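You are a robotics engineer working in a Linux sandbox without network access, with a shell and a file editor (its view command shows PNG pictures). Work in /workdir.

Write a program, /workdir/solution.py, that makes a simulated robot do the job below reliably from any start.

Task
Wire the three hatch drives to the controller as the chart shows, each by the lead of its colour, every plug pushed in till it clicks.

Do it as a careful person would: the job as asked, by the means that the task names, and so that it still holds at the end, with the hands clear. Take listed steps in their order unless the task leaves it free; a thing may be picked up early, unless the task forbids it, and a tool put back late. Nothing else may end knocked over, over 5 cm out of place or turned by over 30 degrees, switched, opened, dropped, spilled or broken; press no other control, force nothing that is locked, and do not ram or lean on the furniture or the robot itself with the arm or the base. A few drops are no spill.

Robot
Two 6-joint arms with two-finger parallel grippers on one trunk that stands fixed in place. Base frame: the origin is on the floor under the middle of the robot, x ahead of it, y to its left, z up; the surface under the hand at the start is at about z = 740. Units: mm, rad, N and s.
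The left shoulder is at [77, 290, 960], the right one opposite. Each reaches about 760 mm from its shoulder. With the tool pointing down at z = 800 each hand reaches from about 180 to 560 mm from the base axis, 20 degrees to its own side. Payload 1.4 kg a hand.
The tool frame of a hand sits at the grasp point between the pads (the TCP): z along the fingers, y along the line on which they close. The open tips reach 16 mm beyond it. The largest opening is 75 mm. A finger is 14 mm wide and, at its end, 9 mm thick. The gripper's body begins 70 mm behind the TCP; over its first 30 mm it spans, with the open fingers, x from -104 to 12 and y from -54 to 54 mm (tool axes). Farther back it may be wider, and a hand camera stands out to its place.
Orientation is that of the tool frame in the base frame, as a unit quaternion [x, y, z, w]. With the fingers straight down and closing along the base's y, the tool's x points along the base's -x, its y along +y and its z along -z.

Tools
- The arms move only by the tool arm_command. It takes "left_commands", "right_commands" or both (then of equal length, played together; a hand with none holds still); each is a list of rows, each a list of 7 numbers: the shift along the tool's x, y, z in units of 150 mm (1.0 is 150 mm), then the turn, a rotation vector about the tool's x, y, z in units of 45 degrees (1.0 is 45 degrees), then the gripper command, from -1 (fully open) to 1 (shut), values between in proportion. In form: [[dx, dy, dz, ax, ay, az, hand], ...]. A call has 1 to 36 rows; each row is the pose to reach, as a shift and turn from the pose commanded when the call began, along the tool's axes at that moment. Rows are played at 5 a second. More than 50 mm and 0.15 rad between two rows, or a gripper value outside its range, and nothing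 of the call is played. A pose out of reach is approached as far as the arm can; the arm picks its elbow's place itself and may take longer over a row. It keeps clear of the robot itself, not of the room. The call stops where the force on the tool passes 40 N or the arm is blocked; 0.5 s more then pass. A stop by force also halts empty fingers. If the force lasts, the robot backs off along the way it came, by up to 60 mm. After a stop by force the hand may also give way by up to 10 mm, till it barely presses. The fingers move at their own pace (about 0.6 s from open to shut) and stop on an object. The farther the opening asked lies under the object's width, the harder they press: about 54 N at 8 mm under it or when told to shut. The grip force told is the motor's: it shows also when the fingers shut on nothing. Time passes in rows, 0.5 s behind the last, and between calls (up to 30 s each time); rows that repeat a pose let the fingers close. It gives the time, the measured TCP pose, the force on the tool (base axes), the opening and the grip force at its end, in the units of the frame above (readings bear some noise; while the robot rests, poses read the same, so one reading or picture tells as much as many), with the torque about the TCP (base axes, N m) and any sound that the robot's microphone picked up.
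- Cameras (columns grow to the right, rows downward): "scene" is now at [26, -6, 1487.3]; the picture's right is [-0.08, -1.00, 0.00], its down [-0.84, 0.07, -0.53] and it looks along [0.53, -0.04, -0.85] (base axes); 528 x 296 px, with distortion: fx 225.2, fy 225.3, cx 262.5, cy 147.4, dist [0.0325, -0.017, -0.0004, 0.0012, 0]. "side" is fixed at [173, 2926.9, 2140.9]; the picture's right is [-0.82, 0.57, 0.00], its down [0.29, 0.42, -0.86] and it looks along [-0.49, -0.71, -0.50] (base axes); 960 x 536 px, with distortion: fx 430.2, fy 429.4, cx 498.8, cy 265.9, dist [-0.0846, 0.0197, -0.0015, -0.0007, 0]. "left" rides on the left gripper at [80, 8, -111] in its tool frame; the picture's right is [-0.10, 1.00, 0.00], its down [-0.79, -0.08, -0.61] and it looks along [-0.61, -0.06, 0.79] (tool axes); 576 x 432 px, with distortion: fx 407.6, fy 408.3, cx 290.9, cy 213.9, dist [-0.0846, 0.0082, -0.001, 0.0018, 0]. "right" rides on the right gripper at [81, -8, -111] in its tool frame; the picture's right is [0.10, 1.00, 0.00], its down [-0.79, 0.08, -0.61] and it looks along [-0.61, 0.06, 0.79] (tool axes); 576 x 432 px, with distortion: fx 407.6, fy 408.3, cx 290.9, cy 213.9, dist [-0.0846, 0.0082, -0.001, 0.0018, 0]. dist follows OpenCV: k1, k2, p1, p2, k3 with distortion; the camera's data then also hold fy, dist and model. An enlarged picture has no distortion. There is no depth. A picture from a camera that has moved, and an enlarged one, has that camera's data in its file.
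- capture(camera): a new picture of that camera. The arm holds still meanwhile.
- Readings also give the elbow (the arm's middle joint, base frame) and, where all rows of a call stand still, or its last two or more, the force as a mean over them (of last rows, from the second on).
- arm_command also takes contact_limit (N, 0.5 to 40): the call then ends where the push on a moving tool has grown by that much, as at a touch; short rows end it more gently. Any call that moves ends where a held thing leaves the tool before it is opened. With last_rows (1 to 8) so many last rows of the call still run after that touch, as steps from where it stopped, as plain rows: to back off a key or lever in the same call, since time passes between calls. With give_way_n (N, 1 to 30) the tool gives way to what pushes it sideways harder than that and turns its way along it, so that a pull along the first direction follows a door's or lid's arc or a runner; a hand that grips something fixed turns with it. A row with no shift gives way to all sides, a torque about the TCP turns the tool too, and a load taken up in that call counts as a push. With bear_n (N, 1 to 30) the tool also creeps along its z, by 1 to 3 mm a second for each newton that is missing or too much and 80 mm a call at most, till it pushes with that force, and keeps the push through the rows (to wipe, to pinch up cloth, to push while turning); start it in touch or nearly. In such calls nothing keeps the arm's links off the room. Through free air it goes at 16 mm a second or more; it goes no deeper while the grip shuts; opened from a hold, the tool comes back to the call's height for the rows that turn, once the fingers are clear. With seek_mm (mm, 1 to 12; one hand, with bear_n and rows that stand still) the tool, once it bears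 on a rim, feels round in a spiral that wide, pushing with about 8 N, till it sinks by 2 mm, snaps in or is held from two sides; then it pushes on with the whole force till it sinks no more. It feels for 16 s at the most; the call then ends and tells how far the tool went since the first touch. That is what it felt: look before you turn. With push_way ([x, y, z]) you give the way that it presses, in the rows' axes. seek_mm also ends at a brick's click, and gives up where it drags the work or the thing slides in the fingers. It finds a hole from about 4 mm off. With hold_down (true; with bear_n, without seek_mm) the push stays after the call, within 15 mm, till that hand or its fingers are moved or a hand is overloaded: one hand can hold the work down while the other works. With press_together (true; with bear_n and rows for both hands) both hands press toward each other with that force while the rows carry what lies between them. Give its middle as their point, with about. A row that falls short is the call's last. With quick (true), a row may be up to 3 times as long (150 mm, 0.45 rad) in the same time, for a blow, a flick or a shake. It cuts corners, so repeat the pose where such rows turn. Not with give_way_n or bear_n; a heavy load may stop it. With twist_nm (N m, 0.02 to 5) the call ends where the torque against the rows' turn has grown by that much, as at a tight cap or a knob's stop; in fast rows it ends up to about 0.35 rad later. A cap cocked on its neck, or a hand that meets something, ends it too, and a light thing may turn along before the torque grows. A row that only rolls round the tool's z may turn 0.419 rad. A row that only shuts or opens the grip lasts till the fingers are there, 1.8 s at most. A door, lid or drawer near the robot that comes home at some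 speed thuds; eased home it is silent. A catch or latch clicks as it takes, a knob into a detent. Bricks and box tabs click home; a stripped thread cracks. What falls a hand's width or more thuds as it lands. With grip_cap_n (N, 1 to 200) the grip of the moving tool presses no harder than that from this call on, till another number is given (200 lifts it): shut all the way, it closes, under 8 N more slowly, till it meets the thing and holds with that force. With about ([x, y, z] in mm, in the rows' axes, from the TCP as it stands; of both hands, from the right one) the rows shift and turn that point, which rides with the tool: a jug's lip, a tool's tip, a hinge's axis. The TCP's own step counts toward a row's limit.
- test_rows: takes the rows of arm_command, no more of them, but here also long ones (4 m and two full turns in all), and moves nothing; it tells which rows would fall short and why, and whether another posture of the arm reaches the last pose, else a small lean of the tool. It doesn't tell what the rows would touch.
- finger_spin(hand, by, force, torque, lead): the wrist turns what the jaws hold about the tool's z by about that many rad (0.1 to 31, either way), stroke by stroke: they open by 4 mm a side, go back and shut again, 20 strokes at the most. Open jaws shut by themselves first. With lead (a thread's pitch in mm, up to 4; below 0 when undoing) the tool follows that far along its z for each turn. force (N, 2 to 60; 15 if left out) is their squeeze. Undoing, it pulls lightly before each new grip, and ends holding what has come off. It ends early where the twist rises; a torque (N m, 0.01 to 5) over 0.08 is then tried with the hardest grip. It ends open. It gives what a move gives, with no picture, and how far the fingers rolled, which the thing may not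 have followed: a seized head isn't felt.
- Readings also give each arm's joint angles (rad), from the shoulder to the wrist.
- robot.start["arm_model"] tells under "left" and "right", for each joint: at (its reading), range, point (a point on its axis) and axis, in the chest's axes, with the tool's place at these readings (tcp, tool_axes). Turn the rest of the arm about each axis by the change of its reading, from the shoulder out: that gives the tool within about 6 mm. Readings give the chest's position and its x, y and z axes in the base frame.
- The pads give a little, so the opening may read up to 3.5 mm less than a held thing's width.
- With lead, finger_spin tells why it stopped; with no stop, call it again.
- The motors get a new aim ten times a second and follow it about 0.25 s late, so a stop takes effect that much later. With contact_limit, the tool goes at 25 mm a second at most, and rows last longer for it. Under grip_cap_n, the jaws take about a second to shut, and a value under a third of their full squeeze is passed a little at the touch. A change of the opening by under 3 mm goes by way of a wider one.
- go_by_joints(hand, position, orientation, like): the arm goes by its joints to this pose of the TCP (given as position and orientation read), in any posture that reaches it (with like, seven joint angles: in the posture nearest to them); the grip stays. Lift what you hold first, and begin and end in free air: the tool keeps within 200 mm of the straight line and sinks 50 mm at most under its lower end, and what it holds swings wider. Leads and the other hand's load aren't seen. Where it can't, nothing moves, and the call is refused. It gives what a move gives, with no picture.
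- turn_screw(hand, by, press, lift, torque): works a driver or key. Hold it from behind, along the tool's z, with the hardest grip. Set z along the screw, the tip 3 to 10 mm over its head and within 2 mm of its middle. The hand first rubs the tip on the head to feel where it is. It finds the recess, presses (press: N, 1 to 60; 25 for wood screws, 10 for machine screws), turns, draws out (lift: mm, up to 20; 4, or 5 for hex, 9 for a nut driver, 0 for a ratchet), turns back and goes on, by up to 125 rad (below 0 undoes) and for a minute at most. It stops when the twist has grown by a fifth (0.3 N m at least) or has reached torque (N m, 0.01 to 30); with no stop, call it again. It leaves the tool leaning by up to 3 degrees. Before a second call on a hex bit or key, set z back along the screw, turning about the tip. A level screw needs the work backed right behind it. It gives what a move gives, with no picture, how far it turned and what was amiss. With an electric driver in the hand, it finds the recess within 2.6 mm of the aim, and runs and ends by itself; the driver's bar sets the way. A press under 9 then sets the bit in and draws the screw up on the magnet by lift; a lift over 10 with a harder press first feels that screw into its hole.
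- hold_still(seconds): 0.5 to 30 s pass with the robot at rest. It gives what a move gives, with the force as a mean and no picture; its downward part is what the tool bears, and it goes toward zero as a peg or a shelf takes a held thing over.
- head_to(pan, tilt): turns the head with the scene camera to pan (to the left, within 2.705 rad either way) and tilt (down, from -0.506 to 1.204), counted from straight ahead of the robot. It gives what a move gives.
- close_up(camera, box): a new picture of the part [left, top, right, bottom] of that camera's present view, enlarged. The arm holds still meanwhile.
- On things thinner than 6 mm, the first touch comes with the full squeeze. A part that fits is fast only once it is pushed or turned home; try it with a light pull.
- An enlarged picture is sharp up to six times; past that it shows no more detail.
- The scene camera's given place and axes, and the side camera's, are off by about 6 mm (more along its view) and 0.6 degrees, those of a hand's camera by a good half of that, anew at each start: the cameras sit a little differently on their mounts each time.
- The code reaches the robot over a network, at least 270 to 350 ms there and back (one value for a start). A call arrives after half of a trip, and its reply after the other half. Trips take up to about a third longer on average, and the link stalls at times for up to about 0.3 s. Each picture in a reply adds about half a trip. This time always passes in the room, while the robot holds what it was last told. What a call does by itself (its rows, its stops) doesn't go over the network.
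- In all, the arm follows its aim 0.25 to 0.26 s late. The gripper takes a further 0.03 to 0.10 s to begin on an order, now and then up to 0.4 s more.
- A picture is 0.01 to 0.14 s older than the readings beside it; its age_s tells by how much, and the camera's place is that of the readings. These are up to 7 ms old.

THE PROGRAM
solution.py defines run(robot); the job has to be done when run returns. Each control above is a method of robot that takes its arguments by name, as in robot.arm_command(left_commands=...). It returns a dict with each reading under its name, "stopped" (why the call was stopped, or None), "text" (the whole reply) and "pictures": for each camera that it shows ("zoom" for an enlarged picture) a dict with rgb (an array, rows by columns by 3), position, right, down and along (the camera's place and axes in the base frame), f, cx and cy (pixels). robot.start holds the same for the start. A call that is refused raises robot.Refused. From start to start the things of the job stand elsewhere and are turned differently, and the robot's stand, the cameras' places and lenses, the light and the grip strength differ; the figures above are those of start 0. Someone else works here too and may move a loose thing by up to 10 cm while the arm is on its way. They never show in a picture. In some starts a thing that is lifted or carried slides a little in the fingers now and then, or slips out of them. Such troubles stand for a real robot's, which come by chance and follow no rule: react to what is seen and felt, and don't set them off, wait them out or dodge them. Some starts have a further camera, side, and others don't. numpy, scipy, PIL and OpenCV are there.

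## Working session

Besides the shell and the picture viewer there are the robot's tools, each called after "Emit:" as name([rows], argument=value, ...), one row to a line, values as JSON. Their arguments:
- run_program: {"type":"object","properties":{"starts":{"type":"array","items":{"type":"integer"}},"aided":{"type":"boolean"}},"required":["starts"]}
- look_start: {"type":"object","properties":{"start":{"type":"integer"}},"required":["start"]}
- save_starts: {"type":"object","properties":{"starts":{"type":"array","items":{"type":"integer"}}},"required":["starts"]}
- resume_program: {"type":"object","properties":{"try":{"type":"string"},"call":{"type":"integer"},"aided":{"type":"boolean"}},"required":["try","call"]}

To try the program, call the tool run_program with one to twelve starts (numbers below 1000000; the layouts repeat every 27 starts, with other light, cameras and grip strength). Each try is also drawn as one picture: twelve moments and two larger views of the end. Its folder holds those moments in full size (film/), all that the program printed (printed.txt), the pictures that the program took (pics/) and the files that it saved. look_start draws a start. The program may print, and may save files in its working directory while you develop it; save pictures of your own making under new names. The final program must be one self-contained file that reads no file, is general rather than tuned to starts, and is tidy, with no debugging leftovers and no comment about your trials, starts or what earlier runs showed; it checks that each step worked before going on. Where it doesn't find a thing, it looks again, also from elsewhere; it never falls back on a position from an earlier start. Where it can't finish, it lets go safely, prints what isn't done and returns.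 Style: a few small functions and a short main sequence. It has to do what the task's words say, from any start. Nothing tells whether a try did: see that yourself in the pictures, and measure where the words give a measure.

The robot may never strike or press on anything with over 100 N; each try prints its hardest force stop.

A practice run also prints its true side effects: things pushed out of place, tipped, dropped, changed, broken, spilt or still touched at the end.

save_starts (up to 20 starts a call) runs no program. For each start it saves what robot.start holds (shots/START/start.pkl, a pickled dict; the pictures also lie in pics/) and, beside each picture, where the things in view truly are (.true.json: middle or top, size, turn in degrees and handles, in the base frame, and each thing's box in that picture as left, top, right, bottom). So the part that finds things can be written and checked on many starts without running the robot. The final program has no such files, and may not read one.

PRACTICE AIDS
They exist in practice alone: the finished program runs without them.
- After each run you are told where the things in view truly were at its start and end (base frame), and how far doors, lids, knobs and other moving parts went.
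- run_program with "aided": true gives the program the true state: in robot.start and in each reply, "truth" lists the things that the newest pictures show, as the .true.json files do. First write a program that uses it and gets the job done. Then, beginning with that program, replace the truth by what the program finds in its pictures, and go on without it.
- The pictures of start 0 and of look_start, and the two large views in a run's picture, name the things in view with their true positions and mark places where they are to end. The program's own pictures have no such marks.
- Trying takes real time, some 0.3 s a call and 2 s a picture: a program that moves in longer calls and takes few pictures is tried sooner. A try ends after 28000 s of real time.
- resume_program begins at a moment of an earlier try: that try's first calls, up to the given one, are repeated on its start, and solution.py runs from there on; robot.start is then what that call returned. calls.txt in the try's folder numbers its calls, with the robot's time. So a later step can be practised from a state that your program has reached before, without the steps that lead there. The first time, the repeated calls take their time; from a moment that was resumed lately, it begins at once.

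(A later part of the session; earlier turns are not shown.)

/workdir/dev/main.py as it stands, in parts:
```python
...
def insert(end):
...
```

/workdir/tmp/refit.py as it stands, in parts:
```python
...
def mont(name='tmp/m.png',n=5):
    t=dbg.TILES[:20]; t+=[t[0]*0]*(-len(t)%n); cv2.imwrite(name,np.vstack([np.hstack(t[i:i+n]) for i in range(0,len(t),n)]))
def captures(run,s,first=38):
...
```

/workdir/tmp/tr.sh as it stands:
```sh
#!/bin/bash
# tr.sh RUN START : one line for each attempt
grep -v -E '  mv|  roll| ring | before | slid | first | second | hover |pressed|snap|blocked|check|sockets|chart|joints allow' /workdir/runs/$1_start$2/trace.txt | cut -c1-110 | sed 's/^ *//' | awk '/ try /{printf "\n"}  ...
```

View /workdir/tmp/m.png

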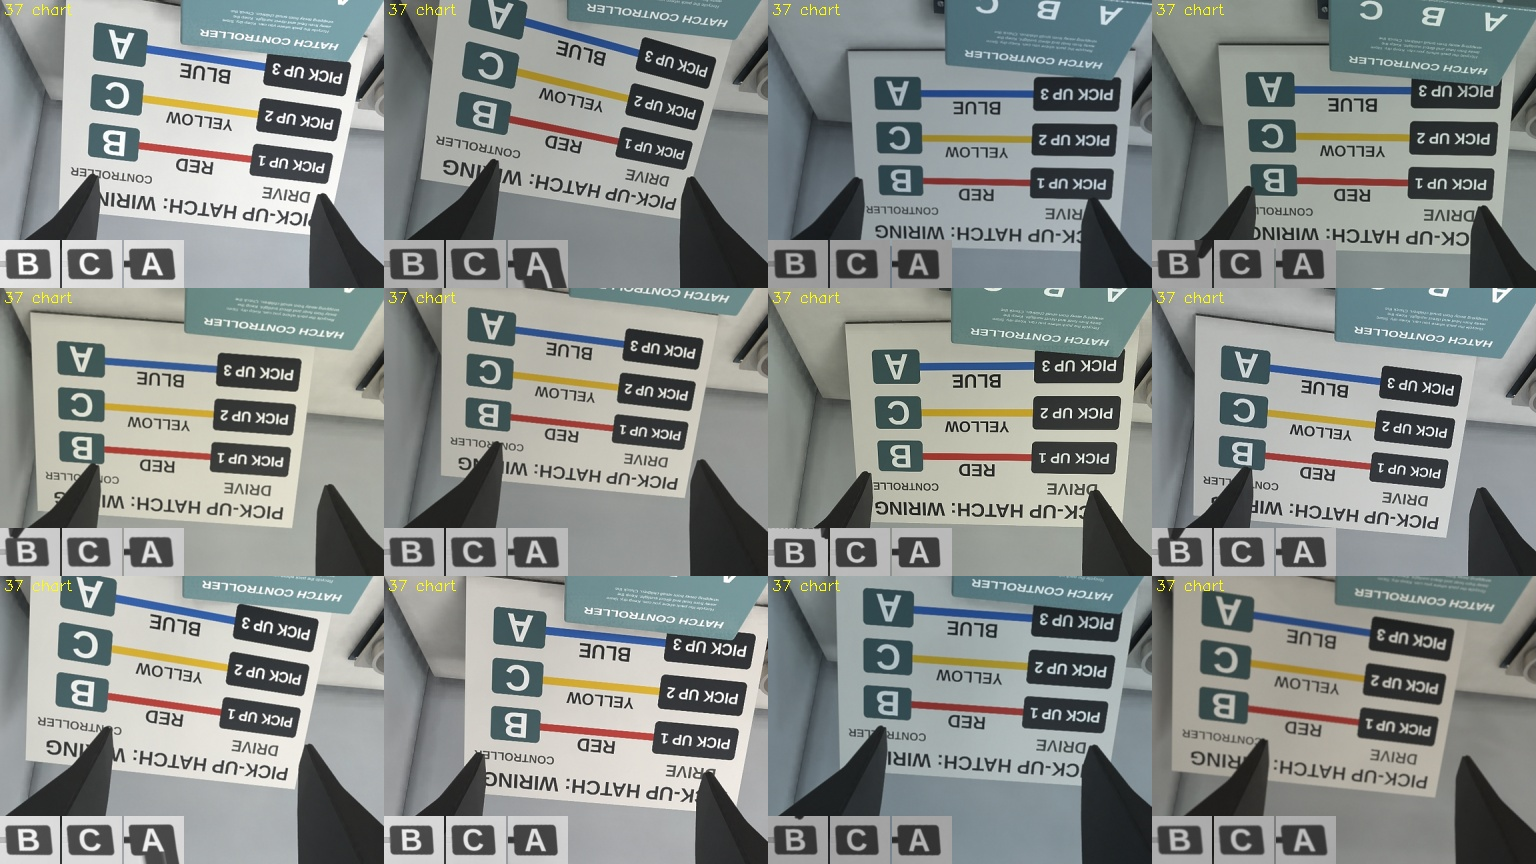

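Emit:
run_program(starts=[63,78,60,62,64,66,70,74,55,90,79,59], aided=true)

```text
start 63: the program ran to its end; ended at 1503 s after 578 calls; force stops 0; side effects: hatch lead red a is still touched; hatch lead yellow is still touched; picture: runs/032_start63/film.png
truly, at the start (base frame, mm): red lead middle [388.0, -7.0, 743.0]; red plug middle [421.0, 295.0, 748.0], turned -103.0 degrees; red plug middle [371.0, -309.0, 747.0], turned 93.0 degrees; yellow lead middle [423.0, 84.0, 743.0]; yellow plug middle [383.0, 386.0, 747.0], turned -142.0 degrees; yellow plug middle [466.0, -216.0, 747.0], turned -168.0 degrees; blue lead middle [452.0, 20.0, 743.0]; blue plug middle [443.0, 323.0, 747.0], turned 178.0 degrees; blue plug middle [456.0, -283.0, 747.0], turned -92.0 degrees; wiring chart middle [745.0, -263.0, 873.0], turned -88.0 degrees
truly, at the end (base frame, mm): red lead middle [422.0, 107.0, 767.0]; red plug middle [464.0, 376.0, 781.0], turned -82.0 degrees; red plug middle [482.0, -162.0, 781.0], turned -152.0 degrees; yellow lead middle [419.0, 244.0, 767.0]; yellow plug middle [482.0, 239.0, 782.0], turned -93.0 degrees; yellow plug middle [388.0, 22.0, 748.0], turned -136.0 degrees; blue lead middle [357.0, 81.0, 753.0]; blue plug middle [484.0, 90.0, 782.0], turned 39.0 degrees; blue plug middle [427.0, -117.0, 750.0], turned -149.0 degrees
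yellow plug for controller C: the lead was not where it had been seen
yellow plug for controller C: the lead was not where it had been seen
yellow plug for controller C: the lead was not where it had been seen
yellow plug for controller C: the lead was not where it had been seen
yellow plug for controller C: the lead was not where it had been seen
yellow plug for controller C: the lead was not where it had been seen
yellow plug for controller C: the lead was not where it had been seen
yellow plug for controller C: the lead was not where it had been seen
yellow plug for controller C: the lead was not where it had been seen
yellow plug for controller C: the lead was not where it had been seen
yellow plug for controller C: the fingers missed the lead
yellow plug for controller C: the lead was not where it had been seen
yellow plug for controller C: the lead was not where it had been seen
yellow plug for controller C: the lead was not where it had been seen
yellow plug for controller C: the lead was not where it had been seen
yellow plug for controller C: the lead was not where it had been seen
ABORT

start 78: the program ran to its end; ended at 772 s after 331 calls; force stops 0; side effects: none; picture: runs/032_start78/film.png
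truly, at the start (base frame, mm): red lead middle [348.0, -26.0, 743.0]; red plug middle [412.0, 271.0, 747.0], turned 96.0 degrees; red plug middle [278.0, -322.0, 747.0], turned 111.0 degrees; yellow lead middle [281.0, 73.0, 743.0]; yellow plug middle [336.0, 372.0, 747.0], turned -56.0 degrees; yellow plug middle [232.0, -227.0, 747.0], turned 119.0 degrees; blue lead middle [347.0, -11.0, 744.0]; blue plug middle [359.0, 291.0, 747.0], turned -123.0 degrees; blue plug middle [333.0, -313.0, 747.0], turned -1.0 degrees; wiring chart middle [697.0, -275.0, 873.0], turned -88.0 degrees
truly, at the end (base frame, mm): red lead middle [380.0, 58.0, 772.0]; red plug middle [433.0, 329.0, 782.0], turned -90.0 degrees; red plug middle [433.0, -213.0, 782.0], turned 147.0 degrees; yellow lead middle [335.0, -49.0, 763.0]; yellow plug middle [434.0, 185.0, 782.0], turned -176.0 degrees; yellow plug middle [433.0, -280.0, 782.0], turned -27.0 degrees; blue lead middle [356.0, -38.0, 756.0]; blue plug middle [434.0, 40.0, 782.0], turned -83.0 degrees; blue plug middle [434.0, -150.0, 782.0], turned 91.0 degrees; wiring chart middle [697.0, -275.0, 873.0], turned -88.0 degrees
blue plug for drive 3: the plug needs a new grip
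blue plug for controller A: the plug needs a new grip
yellow plug for drive 2: the plug is not seen in the fingers
All six plugs clicked home.

start 60: the program ran to its end; ended at 698 s after 291 calls; force stops 0; side effects: none; picture: runs/032_start60/film.png
truly, at the start (base frame, mm): red lead middle [317.0, 53.0, 743.0]; red plug middle [259.0, 345.0, 748.0], turned -63.0 degrees; red plug middle [330.0, -249.0, 747.0], turned 102.0 degrees; yellow lead middle [296.0, 156.0, 743.0]; yellow plug middle [285.0, -147.0, 747.0], turned -133.0 degrees; blue lead middle [370.0, 23.0, 743.0]; blue plug middle [348.0, 326.0, 747.0], turned -58.0 degrees; blue plug middle [386.0, -280.0, 747.0], turned -120.0 degrees
truly, at the end (base frame, mm): red lead middle [376.0, 109.0, 772.0]; red plug middle [434.0, 379.0, 782.0], turned -86.0 degrees; red plug middle [433.0, -163.0, 782.0], turned 129.0 degrees; yellow lead middle [337.0, 5.0, 753.0]; yellow plug middle [433.0, -230.0, 782.0], turned -81.0 degrees; blue lead middle [372.0, 18.0, 764.0]; blue plug middle [434.0, 90.0, 782.0], turned -108.0 degrees; blue plug middle [434.0, -100.0, 782.0], turned 103.0 degrees
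blue plug for controller A: the plug needs a new grip
red plug for controller B: the plug needs a new grip
All six plugs clicked home.

start 62: the program ran to its end; ended at 594 s after 263 calls; force stops 0; side effects: none; picture: runs/032_start62/film.png
truly, at the start (base frame, mm): red lead middle [404.0, 166.0, 744.0]; red plug middle [375.0, 461.0, 747.0], turned -78.0 degrees; red plug middle [409.0, -134.0, 747.0], turned -177.0 degrees; yellow lead middle [383.0, 34.0, 744.0]; yellow plug middle [391.0, 333.0, 747.0], turned -169.0 degrees; yellow plug middle [386.0, -261.0, 747.0], turned -76.0 degrees; blue lead middle [501.0, 145.0, 743.0]; blue plug middle [494.0, 449.0, 747.0], turned -61.0 degrees; blue plug middle [501.0, -159.0, 747.0], turned -123.0 degrees
truly, at the end (base frame, mm): red lead middle [476.0, 160.0, 776.0]; red plug middle [533.0, 430.0, 782.0], turned -87.0 degrees; red plug middle [533.0, -113.0, 782.0], turned 107.0 degrees; yellow lead middle [457.0, 56.0, 768.0]; yellow plug middle [533.0, 285.0, 782.0], turned 104.0 degrees; yellow plug middle [534.0, -180.0, 782.0], turned 116.0 degrees; blue lead middle [435.0, 114.0, 753.0]; blue plug middle [533.0, 141.0, 782.0], turned 151.0 degrees; blue plug middle [534.0, -50.0, 782.0], turned 129.0 degrees
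All six plugs clicked home.

start 64: the program ran to its end; ended at 599 s after 262 calls; force stops 0; side effects: none; picture: runs/032_start64/film.png
truly, at the start (base frame, mm): red lead middle [428.0, -4.0, 743.0]; red plug middle [414.0, 299.0, 747.0], turned 158.0 degrees; red plug middle [436.0, -308.0, 747.0], turned -166.0 degrees; yellow lead middle [382.0, 153.0, 744.0]; yellow plug middle [424.0, 453.0, 747.0], turned -145.0 degrees; yellow plug middle [354.0, -147.0, 747.0], turned 118.0 degrees; blue lead middle [377.0, 25.0, 743.0]; blue plug middle [370.0, 328.0, 747.0], turned 64.0 degrees; blue plug middle [379.0, -278.0, 747.0], turned 78.0 degrees
truly, at the end (base frame, mm): red lead middle [472.0, 108.0, 769.0]; red plug middle [534.0, 380.0, 782.0], turned -86.0 degrees; red plug middle [534.0, -163.0, 782.0], turned -103.0 degrees; yellow lead middle [455.0, 11.0, 764.0]; yellow plug middle [533.0, 235.0, 782.0], turned 147.0 degrees; yellow plug middle [534.0, -229.0, 782.0], turned -83.0 degrees; blue lead middle [430.0, 43.0, 760.0]; blue plug middle [534.0, 90.0, 782.0], turned 161.0 degrees; blue plug middle [534.0, -100.0, 782.0], turned 90.0 degrees
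All six plugs clicked home.

start 66: the program ran to its end; ended at 920 s after 380 calls; force stops 0; side effects: none; picture: runs/032_start66/film.png
truly, at the start (base frame, mm): red lead middle [454.0, 10.0, 744.0]; red plug middle [512.0, 292.0, 747.0], turned -118.0 degrees; red plug middle [388.0, -276.0, 748.0], turned -105.0 degrees; yellow lead middle [360.0, -207.0, 743.0]; yellow plug middle [365.0, 96.0, 747.0], turned -142.0 degrees; yellow plug middle [390.0, -505.0, 747.0], turned -72.0 degrees; blue lead middle [421.0, -167.0, 743.0]; blue plug middle [476.0, 128.0, 747.0], turned 21.0 degrees; blue plug middle [356.0, -461.0, 748.0], turned -104.0 degrees
truly, at the end (base frame, mm): red lead middle [477.0, -43.0, 771.0]; red plug middle [534.0, 229.0, 782.0], turned -89.0 degrees; red plug middle [533.0, -314.0, 782.0], turned -119.0 degrees; yellow lead middle [461.0, -144.0, 760.0]; yellow plug middle [534.0, 85.0, 782.0], turned -109.0 degrees; yellow plug middle [534.0, -380.0, 782.0], turned -32.0 degrees; blue lead middle [379.0, -165.0, 756.0]; blue plug middle [534.0, -60.0, 782.0], turned -34.0 degrees; blue plug middle [533.0, -250.0, 781.0], turned -176.0 degrees
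blue plug for controller A: the plug needs a new grip
red plug for controller B: the plug needs a new grip
red plug for controller B: the plug needs a new grip
red plug for controller B: the plug needs a new grip
red plug for drive 1: the plug needs a new grip
All six plugs clicked home.

start 70: the program ran to its end; ended at 1435 s after 571 calls; force stops 1, the hardest at 40 N; side effects: none; picture: runs/032_start70/film.png
truly, at the start (base frame, mm): red lead middle [430.0, -83.0, 744.0]; red plug middle [380.0, 215.0, 747.0], turned -59.0 degrees; red plug middle [469.0, -382.0, 747.0], turned -102.0 degrees; yellow lead middle [364.0, -52.0, 744.0]; yellow plug middle [310.0, 243.0, 747.0], turned -53.0 degrees; yellow plug middle [404.0, -351.0, 747.0], turned 178.0 degrees; blue lead middle [391.0, 18.0, 743.0]; blue plug middle [438.0, 315.0, 747.0], turned -109.0 degrees; blue plug middle [323.0, -278.0, 747.0], turned -140.0 degrees
truly, at the end (base frame, mm): red lead middle [432.0, 56.0, 776.0]; red plug middle [483.0, 328.0, 782.0], turned -83.0 degrees; red plug middle [483.0, -214.0, 782.0], turned -84.0 degrees; yellow lead middle [386.0, -46.0, 757.0]; yellow plug middle [484.0, 185.0, 782.0], turned -66.0 degrees; yellow plug middle [483.0, -280.0, 782.0], turned 3.0 degrees; blue lead middle [413.0, -5.0, 753.0]; blue plug middle [484.0, 40.0, 782.0], turned -108.0 degrees; blue plug middle [483.0, -150.0, 782.0], turned 132.0 degrees
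red plug for controller B: the lead was not where it had been seen
red plug for controller B: the lead was not where it had been seen
red plug for controller B: the lead was not where it had been seen
red plug for controller B: the lead was not where it had been seen
red plug for controller B: the lead was not where it had been seen
red plug for controller B: the lead was not where it had been seen
red plug for controller B: the lead was not where it had been seen
yellow plug for controller C: the plug is not seen in the fingers
yellow plug for controller C: the plug is not seen in the fingers
yellow plug for controller C: the plug is not seen in the fingers
yellow plug for controller C: the plug is not seen in the fingers
yellow plug for controller C: the plug is not seen in the fingers
yellow plug for controller C: the plug is not seen in the fingers
yellow plug for controller C: the plug is not seen in the fingers
yellow plug for drive 2: the plug lies badly
yellow plug for drive 2: the plug needs a new grip
red plug for drive 1: the plug needs a new grip
red plug for controller B: the plug needs a new grip
All six plugs clicked home.

start 74: the program ran to its end; ended at 552 s after 242 calls; force stops 0; side effects: none; picture: runs/032_start74/film.png
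truly, at the start (base frame, mm): red lead middle [366.0, -160.0, 744.0]; red plug middle [392.0, 129.0, 747.0], turned -11.0 degrees; red plug middle [440.0, -447.0, 747.0], turned 180.0 degrees; yellow lead middle [396.0, -162.0, 743.0]; yellow plug middle [437.0, 137.0, 747.0], turned -131.0 degrees; yellow plug middle [359.0, -462.0, 747.0], turned -87.0 degrees; blue lead middle [476.0, -59.0, 743.0]; blue plug middle [468.0, 244.0, 747.0], turned -60.0 degrees; blue plug middle [479.0, -363.0, 747.0], turned -122.0 degrees
truly, at the end (base frame, mm): red lead middle [482.0, -43.0, 782.0]; red plug middle [533.0, 229.0, 782.0], turned -113.0 degrees; red plug middle [534.0, -314.0, 782.0], turned -92.0 degrees; yellow lead middle [438.0, -147.0, 755.0]; yellow plug middle [533.0, 85.0, 783.0], turned 147.0 degrees; blue lead middle [380.0, -148.0, 755.0]; blue plug middle [533.0, -59.0, 782.0], turned 160.0 degrees; blue plug middle [533.0, -250.0, 782.0], turned 2.0 degrees
All six plugs clicked home.

start 55: the program ran to its end; ended at 730 s after 313 calls; force stops 0; side effects: none; picture: runs/032_start55/film.png
truly, at the start (base frame, mm): red lead middle [463.0, -164.0, 744.0]; red plug middle [522.0, 133.0, 747.0], turned 144.0 degrees; red plug middle [427.0, -464.0, 747.0], turned 132.0 degrees; yellow lead middle [374.0, -50.0, 743.0]; yellow plug middle [412.0, 251.0, 747.0], turned -53.0 degrees; yellow plug middle [341.0, -352.0, 747.0], turned 122.0 degrees; blue lead middle [473.0, -144.0, 743.0]; blue plug middle [456.0, 159.0, 747.0], turned -17.0 degrees; blue plug middle [490.0, -445.0, 747.0], turned -109.0 degrees
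truly, at the end (base frame, mm): red lead middle [479.0, -43.0, 773.0]; red plug middle [533.0, 229.0, 782.0], turned -87.0 degrees; red plug middle [534.0, -314.0, 782.0], turned 134.0 degrees; yellow lead middle [462.0, -140.0, 762.0]; yellow plug middle [534.0, 85.0, 782.0], turned 15.0 degrees; yellow plug middle [534.0, -380.0, 782.0], turned 160.0 degrees; blue lead middle [378.0, -155.0, 755.0]; blue plug middle [533.0, -59.0, 782.0], turned -105.0 degrees; blue plug middle [534.0, -250.0, 782.0], turned -136.0 degrees
All six plugs clicked home.

start 90: the program ran to its end; ended at 773 s after 324 calls; force stops 0; side effects: none; picture: runs/032_start90/film.png
truly, at the start (base frame, mm): red lead middle [388.0, -7.0, 743.0]; red plug middle [421.0, 295.0, 748.0], turned -103.0 degrees; red plug middle [371.0, -309.0, 747.0], turned 93.0 degrees; yellow lead middle [423.0, 84.0, 743.0]; yellow plug middle [466.0, -216.0, 747.0], turned -168.0 degrees; blue lead middle [452.0, 20.0, 743.0]; blue plug middle [443.0, 323.0, 747.0], turned 178.0 degrees; blue plug middle [456.0, -283.0, 747.0], turned -92.0 degrees
truly, at the end (base frame, mm): red lead middle [434.0, 106.0, 768.0]; red plug middle [484.0, 379.0, 782.0], turned -85.0 degrees; red plug middle [483.0, -164.0, 782.0], turned -130.0 degrees; yellow lead middle [416.0, 1.0, 759.0]; yellow plug middle [484.0, 235.0, 782.0], turned -14.0 degrees; blue lead middle [329.0, 1.0, 755.0]; blue plug middle [484.0, -100.0, 782.0], turned 109.0 degrees
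red plug for drive 1: the plug needs a new grip
All six plugs clicked home.

start 79: the program ran to its end; ended at 824 s after 342 calls; force stops 0; side effects: none; picture: runs/032_start79/film.png
truly, at the start (base frame, mm): red lead middle [410.0, -113.0, 744.0]; red plug middle [382.0, 187.0, 747.0], turned -56.0 degrees; red plug middle [420.0, -411.0, 747.0], turned 107.0 degrees; yellow lead middle [437.0, -172.0, 744.0]; yellow plug middle [498.0, 125.0, 747.0], turned -116.0 degrees; yellow plug middle [378.0, -470.0, 747.0], turned 75.0 degrees; blue lead middle [486.0, -27.0, 743.0]; blue plug middle [444.0, 274.0, 747.0], turned 46.0 degrees; blue plug middle [524.0, -327.0, 747.0], turned 68.0 degrees
truly, at the end (base frame, mm): red lead middle [472.0, -43.0, 767.0]; red plug middle [533.0, 229.0, 782.0], turned -86.0 degrees; red plug middle [533.0, -313.0, 782.0], turned -114.0 degrees; yellow lead middle [458.0, -148.0, 756.0]; yellow plug middle [534.0, 85.0, 782.0], turned 27.0 degrees; yellow plug middle [533.0, -380.0, 782.0], turned -73.0 degrees; blue lead middle [466.0, -62.0, 764.0]; blue plug middle [534.0, -60.0, 782.0], turned 97.0 degrees; blue plug middle [533.0, -250.0, 782.0], turned 117.0 degrees
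red plug for controller B: the plug needs a new grip
red plug for drive 1: the plug needs a new grip
red plug for drive 1: the plug needs a new grip
red plug for drive 1: the plug needs a new grip
All six plugs clicked home.

start 59: the program ran to its end; ended at 639 s after 275 calls; force stops 0; side effects: none; picture: runs/032_start59/film.png
truly, at the start (base frame, mm): red lead middle [415.0, 51.0, 743.0]; red plug middle [398.0, 354.0, 747.0], turned -126.0 degrees; red plug middle [427.0, -252.0, 747.0], turned 170.0 degrees; yellow lead middle [360.0, -104.0, 743.0]; yellow plug middle [321.0, 197.0, 747.0], turned 90.0 degrees; yellow plug middle [405.0, -405.0, 747.0], turned 98.0 degrees; blue lead middle [396.0, 5.0, 744.0]; blue plug middle [450.0, 297.0, 747.0], turned -179.0 degrees; blue plug middle [364.0, -292.0, 747.0], turned -77.0 degrees
truly, at the end (base frame, mm): red lead middle [486.0, 58.0, 770.0]; red plug middle [534.0, 329.0, 782.0], turned -82.0 degrees; yellow lead middle [439.0, -49.0, 754.0]; yellow plug middle [534.0, 185.0, 782.0], turned -111.0 degrees; yellow plug middle [533.0, -280.0, 782.0], turned -5.0 degrees; blue lead middle [388.0, -58.0, 758.0]; blue plug middle [533.0, 40.0, 782.0], turned -163.0 degrees; blue plug middle [534.0, -150.0, 782.0], turned 91.0 degrees
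yellow plug for controller C: the plug needs a new grip
red plug for drive 1: the plug needs a new grip
All six plugs clicked home.
```

```bash
cd /workdir; bash tmp/tr.sh 032 63 230; bash tmp/tr.sh 032 70 230
```

```text
40 blue drive 3 try take_lead t 57 | found [440 325] 91 T[443 323 747] 90 | take (4, -2, 15, 0, 0, 0) [11 10] [440 322 762] | centre -0 7 | down [ 2 -0 1] | width 13 | put down [362 310] 55 | 
57 blue c A try take_lead t 122 | found [ 455 -260] -86 T[ 458 -262 747] 90 | take (4, -2, 15, 0, 0, 0) [ 6 26] [ 454 -257 762] | centre 0 7 | down [-0 0 1] | width 13 | put down [ 405 -245] -55 | 
73 yellow c C try take_lead t 201 | found [ 453 -208] -68 T[ 456 -211 747] 90 | take (50, -9, 15, 0, 0, 0) [ 8 32] [ 436 -163 755] | centre 0 2 | down [-0 0 3 ] | width 2 | put down [ 422 -213] -55 | 
90 blue drive 3 try plug_in t 164 | found [354 337] 77 T[358 335 747] 90 | down [ 0 -0 -1] | width 13 | hold tip [-14 -0 -6] | hold tip [-15 0 -6 ] | 
119 blue c A try plug_in t 246 | found [ 398 -256] -75 T[ 401 -258 748] 90 | down [-0 -1 -0] | width 13 | hold tip [-13 -0 -4] | hold tip [-13 -0 -4] | 
146 red c B try plug_in t 359 | found [ 367 -309] -95 T[ 371 -310 747] 90 | down [ 1 -0 -1] | width 13 | hold tip [-13 -0 -4] | hold tip [-14 -0 -3] | 
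174 yellow c C try plug_in t 417 | found [ 433 -154] -51 T[ 434 -156 748] 89 | found [ 433 -152] -51 T[ 434 -156 748] 89 | take (50, -9, 30, -10, 0, 0) [ 5 10] [ 401 -110 755] | TROUBLE the lead was not where it had been seen | 
183 yellow c C try plug_in t 442 | found [ 434 -153] -51 T[ 434 -155 748] 89 | take (150, -9, 15, 0, 0, 0) [25 9] [320 -84 755] | TROUBLE the lead was not where it had been seen | 
190 yellow c C try plug_in t 464 | found [ 433 -153] -51 T[ 434 -155 748] 89 | take (180, -9, 15, 0, 0, 0) [43 42] [ 294 -101 755] | TROUBLE the lead was not where it had been seen | 
197 yellow c C try plug_in t 487 | found [ 433 -153] -51 T[ 434 -155 748] 89 | take (50, -9, 30, -10, 0, 0) [6 8] [ 401 -112 755] | TROUBLE the lead was not where it had been seen | 
204 yellow c C try plug_in t 513 | found [ 434 -152] -51 T[ 434 -153 748] 89 | take (150, -9, 15, 0, 0, 0) [23 11] [320 -86 755] | TROUBLE the lead was not where it had been seen | 
211 yellow c C try plug_in t 539 | found [ 433 -152] -51 T[ 434 -153 748] 89 | take (90, -9, 30, 0, 0, 0) [6 1] [371 -84 755] | centre -3 2 | down [ 0 -2 4] | width 2 | put down [ 402 -213] -55 | 
229 yellow c C try plug_in t 588 | found [ 433 -178] -60 T[ 433 -180 751] 75 | take (130, -9, 15, 0, 0, 0) [7 6] [351 -85 755] | centre -5 3 | down [-0 -1 6] | width 2 | ! heard: pop | put down [ 402 -213] -55 | 
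246 yellow drive 2 try plug_in t 307 | found [388 346] 87 T[391 342 747] 90 | down [-0 1 -0] | width 13 | hold tip [-13 -0 -5] | hold tip [-12 0 -5] | 
273 red drive 1 try plug_in t 690 | found [403 288] 53 T[406 285 747] 90 | down [ 0 0 -1] | width 13 | hold tip [-12 -0 -5] | hold tip [-15 -0 -4] | 
314 blue c A try plug_in t 766 | found [ 482 -128] -46 T[ 480 -132 753] 67 | found [ 482 -131] -46 T[ 480 -132 753] 67 | take (4, -2, -15, 10, 180, 0) [5 4] [ 471 -122 759] | centre -1 7 | down [1 0 8] | width 13 | put down [ 395 
334 blue c A try plug_in t 831 | found [ 393 -208] -66 T[ 396 -210 747] 90 | down [-0 -0 -1] | width 13 | hold tip [-14 -0 -4] | hold tip [-14 -0 -5 ] | 
363 yellow c C try plug_in t 890 | found [ 481 -101] -25 T[ 476 -109 752] 72 | take (180, -9, -15, 40, 0, 0) [-0 0 ] [421 46 752] | centre 1 2 | down [ 2 0 10] | width 3 | put down [ 402 -283] -55 | ! heard: pop | 
388 yellow c C try plug_in t 953 | found [471 -80] 26 T[469 -85 750] 79 | found [469 -81] 27 T[469 -85 750] 79 | take (100, -9, 30, 0, 0, 0) [ 8 23] [ 374 -120 755] | centre 12 3 | down [2 0 3] | width 3 | put down [ 402 -283] -55
406 yellow c C try plug_in t 1005 | found [ 422 -113] 103 T[ 417 -118 757] 57 | found [ 420 -112] 86 T[ 417 -118 757] 57 | take (130, -9, 15, 0, 0, 0) [ 9 14] [ 345 -178 755] | TROUBLE the lead was not where it had been seen | 
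415 yellow c C try plug_in t 1033 | found [ 417 -113] 75 T[ 415 -119 756] 62 | take (150, -9, 15, 0, 0, 0) [21 42] [ 319 -191 755] | TROUBLE the lead was not where it had been seen | 
422 yellow c C try plug_in t 1056 | found [ 417 -112] 76 T[ 415 -119 756] 62 | take (120, -9, 15, 0, 0, 0) [ 7 10] [ 349 -182 755] | TROUBLE the lead was not where it had been seen | 
429 yellow c C try plug_in t 1079 | found [ 416 -112] 73 T[ 414 -119 756] 62 | take (180, -9, 0, 10, 0, 0) [31 72] [ 291 -192 754] | TROUBLE the lead was not where it had been seen | 
436 yellow c C try plug_in t 1100 | found [ 416 -112] 73 T[ 414 -119 756] 62 | take (150, -9, 15, 0, 0, 0) [23 37] [ 317 -186 755] | TROUBLE the lead was not where it had been seen | 
455 yellow c C try plug_in t 1135 | found [ 417 -113] 73 T[ 414 -119 756] 62 | take (70, -9, -15, 20, 180, 0) [12 5] [ 391 -187 752] | centre 8 0 | down [3 0 6] | width 0 | TROUBLE the fingers missed the lead | 
465 yellow c C try plug_in t 1183 | found [ 423 -103] 71 T[ 421 -110 756] 68 | take (180, -9, 0, 0, 0, 0) [33 67 ] [ 290 -177 754] | TROUBLE the lead was not where it had been seen | 
472 yellow c C try plug_in t 1210 | found [ 423 -104] 70 T[ 421 -110 756] 68 | take (110, -9, 30, 0, 0, 0) [18 13] [ 349 -174 755] | TROUBLE the lead was not where it had been seen | 
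479 yellow c C try plug_in t 1238 | found [ 423 -102] 68 T[ 421 -109 755] 70 | take (180, -9, 0, 0, 0, 0) [34 77] [ 288 -185 754] | TROUBLE the lead was not where it had been seen | 
486 yellow c C try plug_in t 1267 | found [ 423 -103] 68 T[ 421 -109 755] 70 | take (100, -9, 30, 0, 0, 0) [15 8] [ 359 -173 755] | TROUBLE the lead was not where it had been seen | 
493 yellow c C try plug_in t 1298 | found [ 423 -103] 68 T[ 421 -110 756] 68 | take (150, -9, 0, 0, 0, 0) [11 51 ] [ 317 -180 754] | TROUBLE the lead was not where it had been seen | 
500 yellow c C try plug_in t 1330 | found [ 423 -103] 68 T[ 421 -110 756] 68 | take (4, -2, 30, -40, 0, 0) [3 2] [ 419 -108 762] | centre -7 6 | down [-0 0 0] | width 13 | ! heard: pop | put down [ 402 -283] -55 | 
518 red drive 1 try plug_in t 1151 | found [420 186] 29 T[422 187 748] 90 | found [419 187] 29 T[422 187 748] 90 | down [ 0 -0 -2 ] | width 13 | hold tip [-13 -0 -4] | hold tip [-14 -0 -4] | hold tip [-14 0 -4] | hold tip [-14 -0 


38 blue drive 3 try take_lead t 56 | found [441 316] 85 T[438 315 747] 90 | take (4, -2, 15, 0, 0, 0) [11 91] [441 314 762] | centre -0 7 | down [-1 0 -0] | width 13 | put down [408 301] 55 | 
55 red c B try take_lead t 116 | found [ 469 -382 747 ] -82 T[ 469 -382 747] 90 | take (4, -2, 15, 0, 0, 0) [15 46] [ 468 -380 762 ] | centre 1 7 | down [-1 0 -1 ] | width 13 | put down [ 375 -387] -55 | 
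72 blue drive 3 try plug_in t 157 | found [405 325] 78 T[400 322 749] 84 | down [-0 0 0] | width 13 | hold tip [-11 -0 -3] | hold tip [-11 -0 -3] | 
100 blue c A try plug_in t 199 | found [ 329 -267] -103 T[ 327 -268 747] 90 | down [ 0 -0 -0] | width 13 | hold tip [-11 -0 -5] | hold tip [-11 -0 -5] | 
128 red c B try plug_in t 310 | found [ 488 -273] -112 T[ 485 -277 753] 68 | found [ 487 -277] -112 T[ 485 -277 753] 68 | take (180, -9, -15, 0, 180, 0) [2 0 ] [ 488 -108 752] | TROUBLE the lead was not where it had been seen | 
139 red c B try plug_in t 340 | found [ 487 -278] -112 T[ 485 -277 753] 68 | take (180, -9, -15, -10, 180, 0) [0 0] [ 490 -109 752] | TROUBLE the lead was not where it had been seen | 
146 red c B try plug_in t 366 | found [ 487 -278] -112 T[ 485 -277 753] 68 | take (180, -9, -15, -10, 180, 0) [-0 0 ] [ 491 -109 752] | TROUBLE the lead was not where it had been seen | 
153 red c B try plug_in t 392 | found [ 487 -278] -112 T[ 485 -277 753] 68 | take (180, -9, -15, 0, 180, 0) [1 0 ] [ 490 -109 752] | TROUBLE the lead was not where it had been seen | 
160 red c B try plug_in t 420 | found [ 487 -278] -112 T[ 485 -277 753] 68 | take (180, -9, -15, -10, 180, 0) [-0 0 ] [ 491 -109 752] | TROUBLE the lead was not where it had been seen | 
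167 red c B try plug_in t 449 | found [ 487 -278] -112 T[ 485 -277 753] 68 | take (180, -9, -15, 0, 180, 0) [1 0 ] [ 490 -110 752] | TROUBLE the lead was not where it had been seen | 
174 red c B try plug_in t 478 | found [ 487 -278] -112 T[ 485 -277 753] 68 | take (180, -9, -15, 0, 180, 0) [-0 0] [ 491 -110 752] | ! stopped in row 5 (right hand): the force on the tool passed its limit at 40 N (the readings are
181 yellow c C try plug_in t 509 | found [ 414 -341 747 ] -105 T[ 414 -341 747] 90 | down [-0 0 -0] | width 13 | hold tip [-13 -0 -5] | hold tip [-14 -0 -5] | TROUBLE the plug is not seen in the fingers | put down [ 409 -326] -55 
203 yellow c C try plug_in t 566 | found [ 403 -328 747 ] -46 T[ 402 -328 747] 90 | down [-1 0 -0 ] | width 13 | hold tip [-13 -0 -5] | hold tip [-14 -0 -5] | TROUBLE the plug is not seen in the fingers | put down [ 409 -313] -55 
225 yellow c C try plug_in t 620 | found [ 405 -320 747 ] -38 T[ 404 -320 747] 90 | down [-1 -0 -1] | width 13 | hold tip [-12 -0 -6] | hold tip [-15 -0 -5] | TROUBLE the plug is not seen in the fingers | put down [ 409 -305] -55 
247 yellow c C try plug_in t 675 | found [ 406 -310 746] -34 T[ 405 -311 747] 90 | down [-1 0 -0] | width 13 | hold tip [-13 -0 -6] | hold tip [-13 -0 -6] | TROUBLE the plug is not seen in the fingers | put down [ 409 -295] -55 | 
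269 yellow c C try plug_in t 729 | found [ 406 -302 746] -28 T[ 404 -303 748] 90 | down [-2 -0 -0] | width 13 | hold tip [-12 -0 -6] | hold tip [-12 -0 -7 ] | TROUBLE the plug is not seen in the fingers | put down [ 409 -287] -55 
291 yellow c C try plug_in t 783 | found [ 407 -296 746] -23 T[ 405 -297 748] 90 | down [-2 0 -0] | width 13 | hold tip [-13 0 -6] | hold tip [-12 0 -6] | TROUBLE the plug is not seen in the fingers | put down [ 409 -281] -55 | 
313 yellow c C try plug_in t 836 | found [ 406 -289 746] -22 T[ 404 -289 747] 90 | down [-0 0 -0] | width 13 | hold tip [-13 -0 -4] | hold tip [-14 -0 -4] | TROUBLE the plug is not seen in the fingers | put down [ 409 -274] -55 | 
337 yellow drive 2 try plug_in t 257 | found [314 245] 94 T[309 243 747] 90 | TROUBLE the plug lies badly | ! left hand out of reach, approached as far as the arm can: row 5 (row 5: joint 6 at its end (1 is at t | 
344 yellow drive 2 try plug_in t 917 | found [313 245] 95 T[309 243 747] 90 | take (4, -2, -15, 0, 0, 0) [129 62] [313 251 759] | centre -1 8 | down [ 0 -0 0] | width 13 | put down [399 250] 70 | 
362 yellow drive 2 try plug_in t 965 | found [411 264] 73 T[406 262 751] 78 | down [ 1 -1 -0 ] | width 13 | hold tip [-12 0 -4] | TROUBLE the plug needs a new grip | put down [409 269] 55 | 
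378 yellow drive 2 try plug_in t 1006 | found [414 281] 69 T[409 278 751] 79 | down [ 0 -0 -0] | width 13 | hold tip [-12 -0 -3] | hold tip [-12 -0 -2] | 
409 red drive 1 try plug_in t 1067 | found [403 242] 66 T[399 239 747] 90 | down [ 0 -0 0] | width 13 | hold tip [-12 -0 -4] | TROUBLE the plug needs a new grip | put down [410 317] 55 | 
427 red drive 1 try plug_in t 1113 | found [405 318] 52 T[402 315 748] 90 | down [-0 -0 -1] | width 13 | hold tip [-14 0 -5] | hold tip [-16 -0 -5] | 
464 red c B try plug_in t 1180 | found [ 459 -206] -98 T[ 456 -210 755] 57 | found [ 461 -209] -104 T[ 456 -210 755] 57 | take (4, -2, 0, 0, 0, 0) [ 5 65 ] [ 460 -211 761] | centre -4 6 | down [-0 1 -1] | width 13 | put down [ 405
485 red c B try plug_in t 1250 | found [ 405 -200] -77 T[ 401 -201 750] 81 | down [-0 0 -0] | width 13 | hold tip [-12 -0 -3] | TROUBLE the plug needs a new grip | put down [ 405 -200] -55 | 
502 red c B try plug_in t 1296 | found [ 401 -201 746] -55 T[ 398 -200 750] 90 | down [-0 0 -0] | width 13 | hold tip [-12 -0 -5] | hold tip [-12 -0 -5] | 
529 yellow c C try plug_in t 1351 | found [ 411 -292 747 ] -58 T[ 410 -292 747] 90 | down [ 0 -0 0] | width 13 | hold tip [-11 -0 -4] | hold tip [-12 -0 -4] | cpu 176 time 1434 | 
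```

View /workdir/runs/032_start70/dbg1.jpg

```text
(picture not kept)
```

View /workdir/runs/032_start70/dbg0.jpg

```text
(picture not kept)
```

```bash
cd /workdir; sed -n '/^181 yellow/,/^203 yellow/p' runs/032_start70/trace.txt | cut -c1-200; sed -n '/^174 red/,/^181 yellow/p' runs/032_start70/trace.txt | cut -c1-300;  sed -n '/^337 yellow/,/^344 yellow/p' runs/032_start70/trace.txt | cut -c1-300
```

```text
181 yellow controller C try plug_in t 509.1
183  found [ 414.1 -341.   747. ] -105.6 T[ 414 -341  747] 90
186   roll -0.5 [np.float64(0.91), np.float64(0.91), np.float64(0.91), np.float64(0.91)]
186  hover (40, 4, 0, 0) [ 413.6 -342.6  746.3] -106.3 tilt [0.4 0. ] 0.91 T[ 414 -341  747] 90
187    mv 0 [-1.1  0.4 -0.1] [0.  0.3 0.2]
188  down [-0.9  0.5 -0.4]
189  width 13.6
193  hold tip [-13.9  -0.4  -5.2] pitch 39.1 0.30 tilt 0.8
194  ring [ 504.3 -278.3  779.4] 1.00 rel [-59.5  19.   62.7] T[ 438 -261  844] 90
195    mv 0 [-0.9 -0.3 -0.8] [-0.2  0.2 -0.3]
196  hold tip [-14.8  -0.3  -5.3] pitch 39.1 0.13 tilt -0.3
196 TROUBLE the plug is not seen in the fingers
197  put down [ 409.3 -326.   747.5] -55.0
203 yellow controller C try plug_in t 566.7
174 red controller B try plug_in t 478.8
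176  found [ 487.3 -278.5  747.6] -112.3 T[ 485 -277  753] 68
176  take (180, -9, -15, 0, 180, 0) [-0.  0.] [ 491.9 -110.   752.5]
178    ! stopped in row 5 (right hand): the force on the tool passed its limit at 40 N (the readings are from after the stop); the commanded pose is now the measured one
179 TROUBLE the lead was not where it had been seen
181 yellow controller C try plug_in t 509.1
337 yellow drive 2 try plug_in t 257.3
339  found [314.1 245.4 747.2] 94.9 T[309 243 747] 90
342   roll -0.1 [np.float64(0.84), np.float64(0.84), np.float64(0.84), np.float64(0.5)]
342  hover (40, -20, 0, 0) [314.3 248.6 749. ] 96.7 tilt [0.9 0. ] 0.84 T[309 243 747] 90
342 TROUBLE the plug lies badly
344    ! left hand out of reach, approached as far as the arm can: row 5 (row 5: joint 6 at its end (1 is at the shoulder); short by 12.0 mm and 0.017 rad)
344 yellow drive 2 try plug_in t 917.1
```

```bash
cd /workdir; cat > tmp/caps.py <<'E'
import sys; sys.path.insert(0,'tmp')
from refit import *
run,s,lo,hi=sys.argv[1],*map(int,sys.argv[2:5])
for i,a,p,T in captures(run,s,lo):
    if i<=hi and len(dbg.TILES)<20:
        im=p.rgb[...,::-1].copy(); im=cv2.resize(im,(384,288),interpolation=cv2.INTER_AREA); cv2.putText(im,str(i),(3,14),0,.5,(0,255,255),1); dbg.TILES.append(im)
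mont()
E
python3 tmp/caps.py 032 63 140 240
```

```text
(no output)
```

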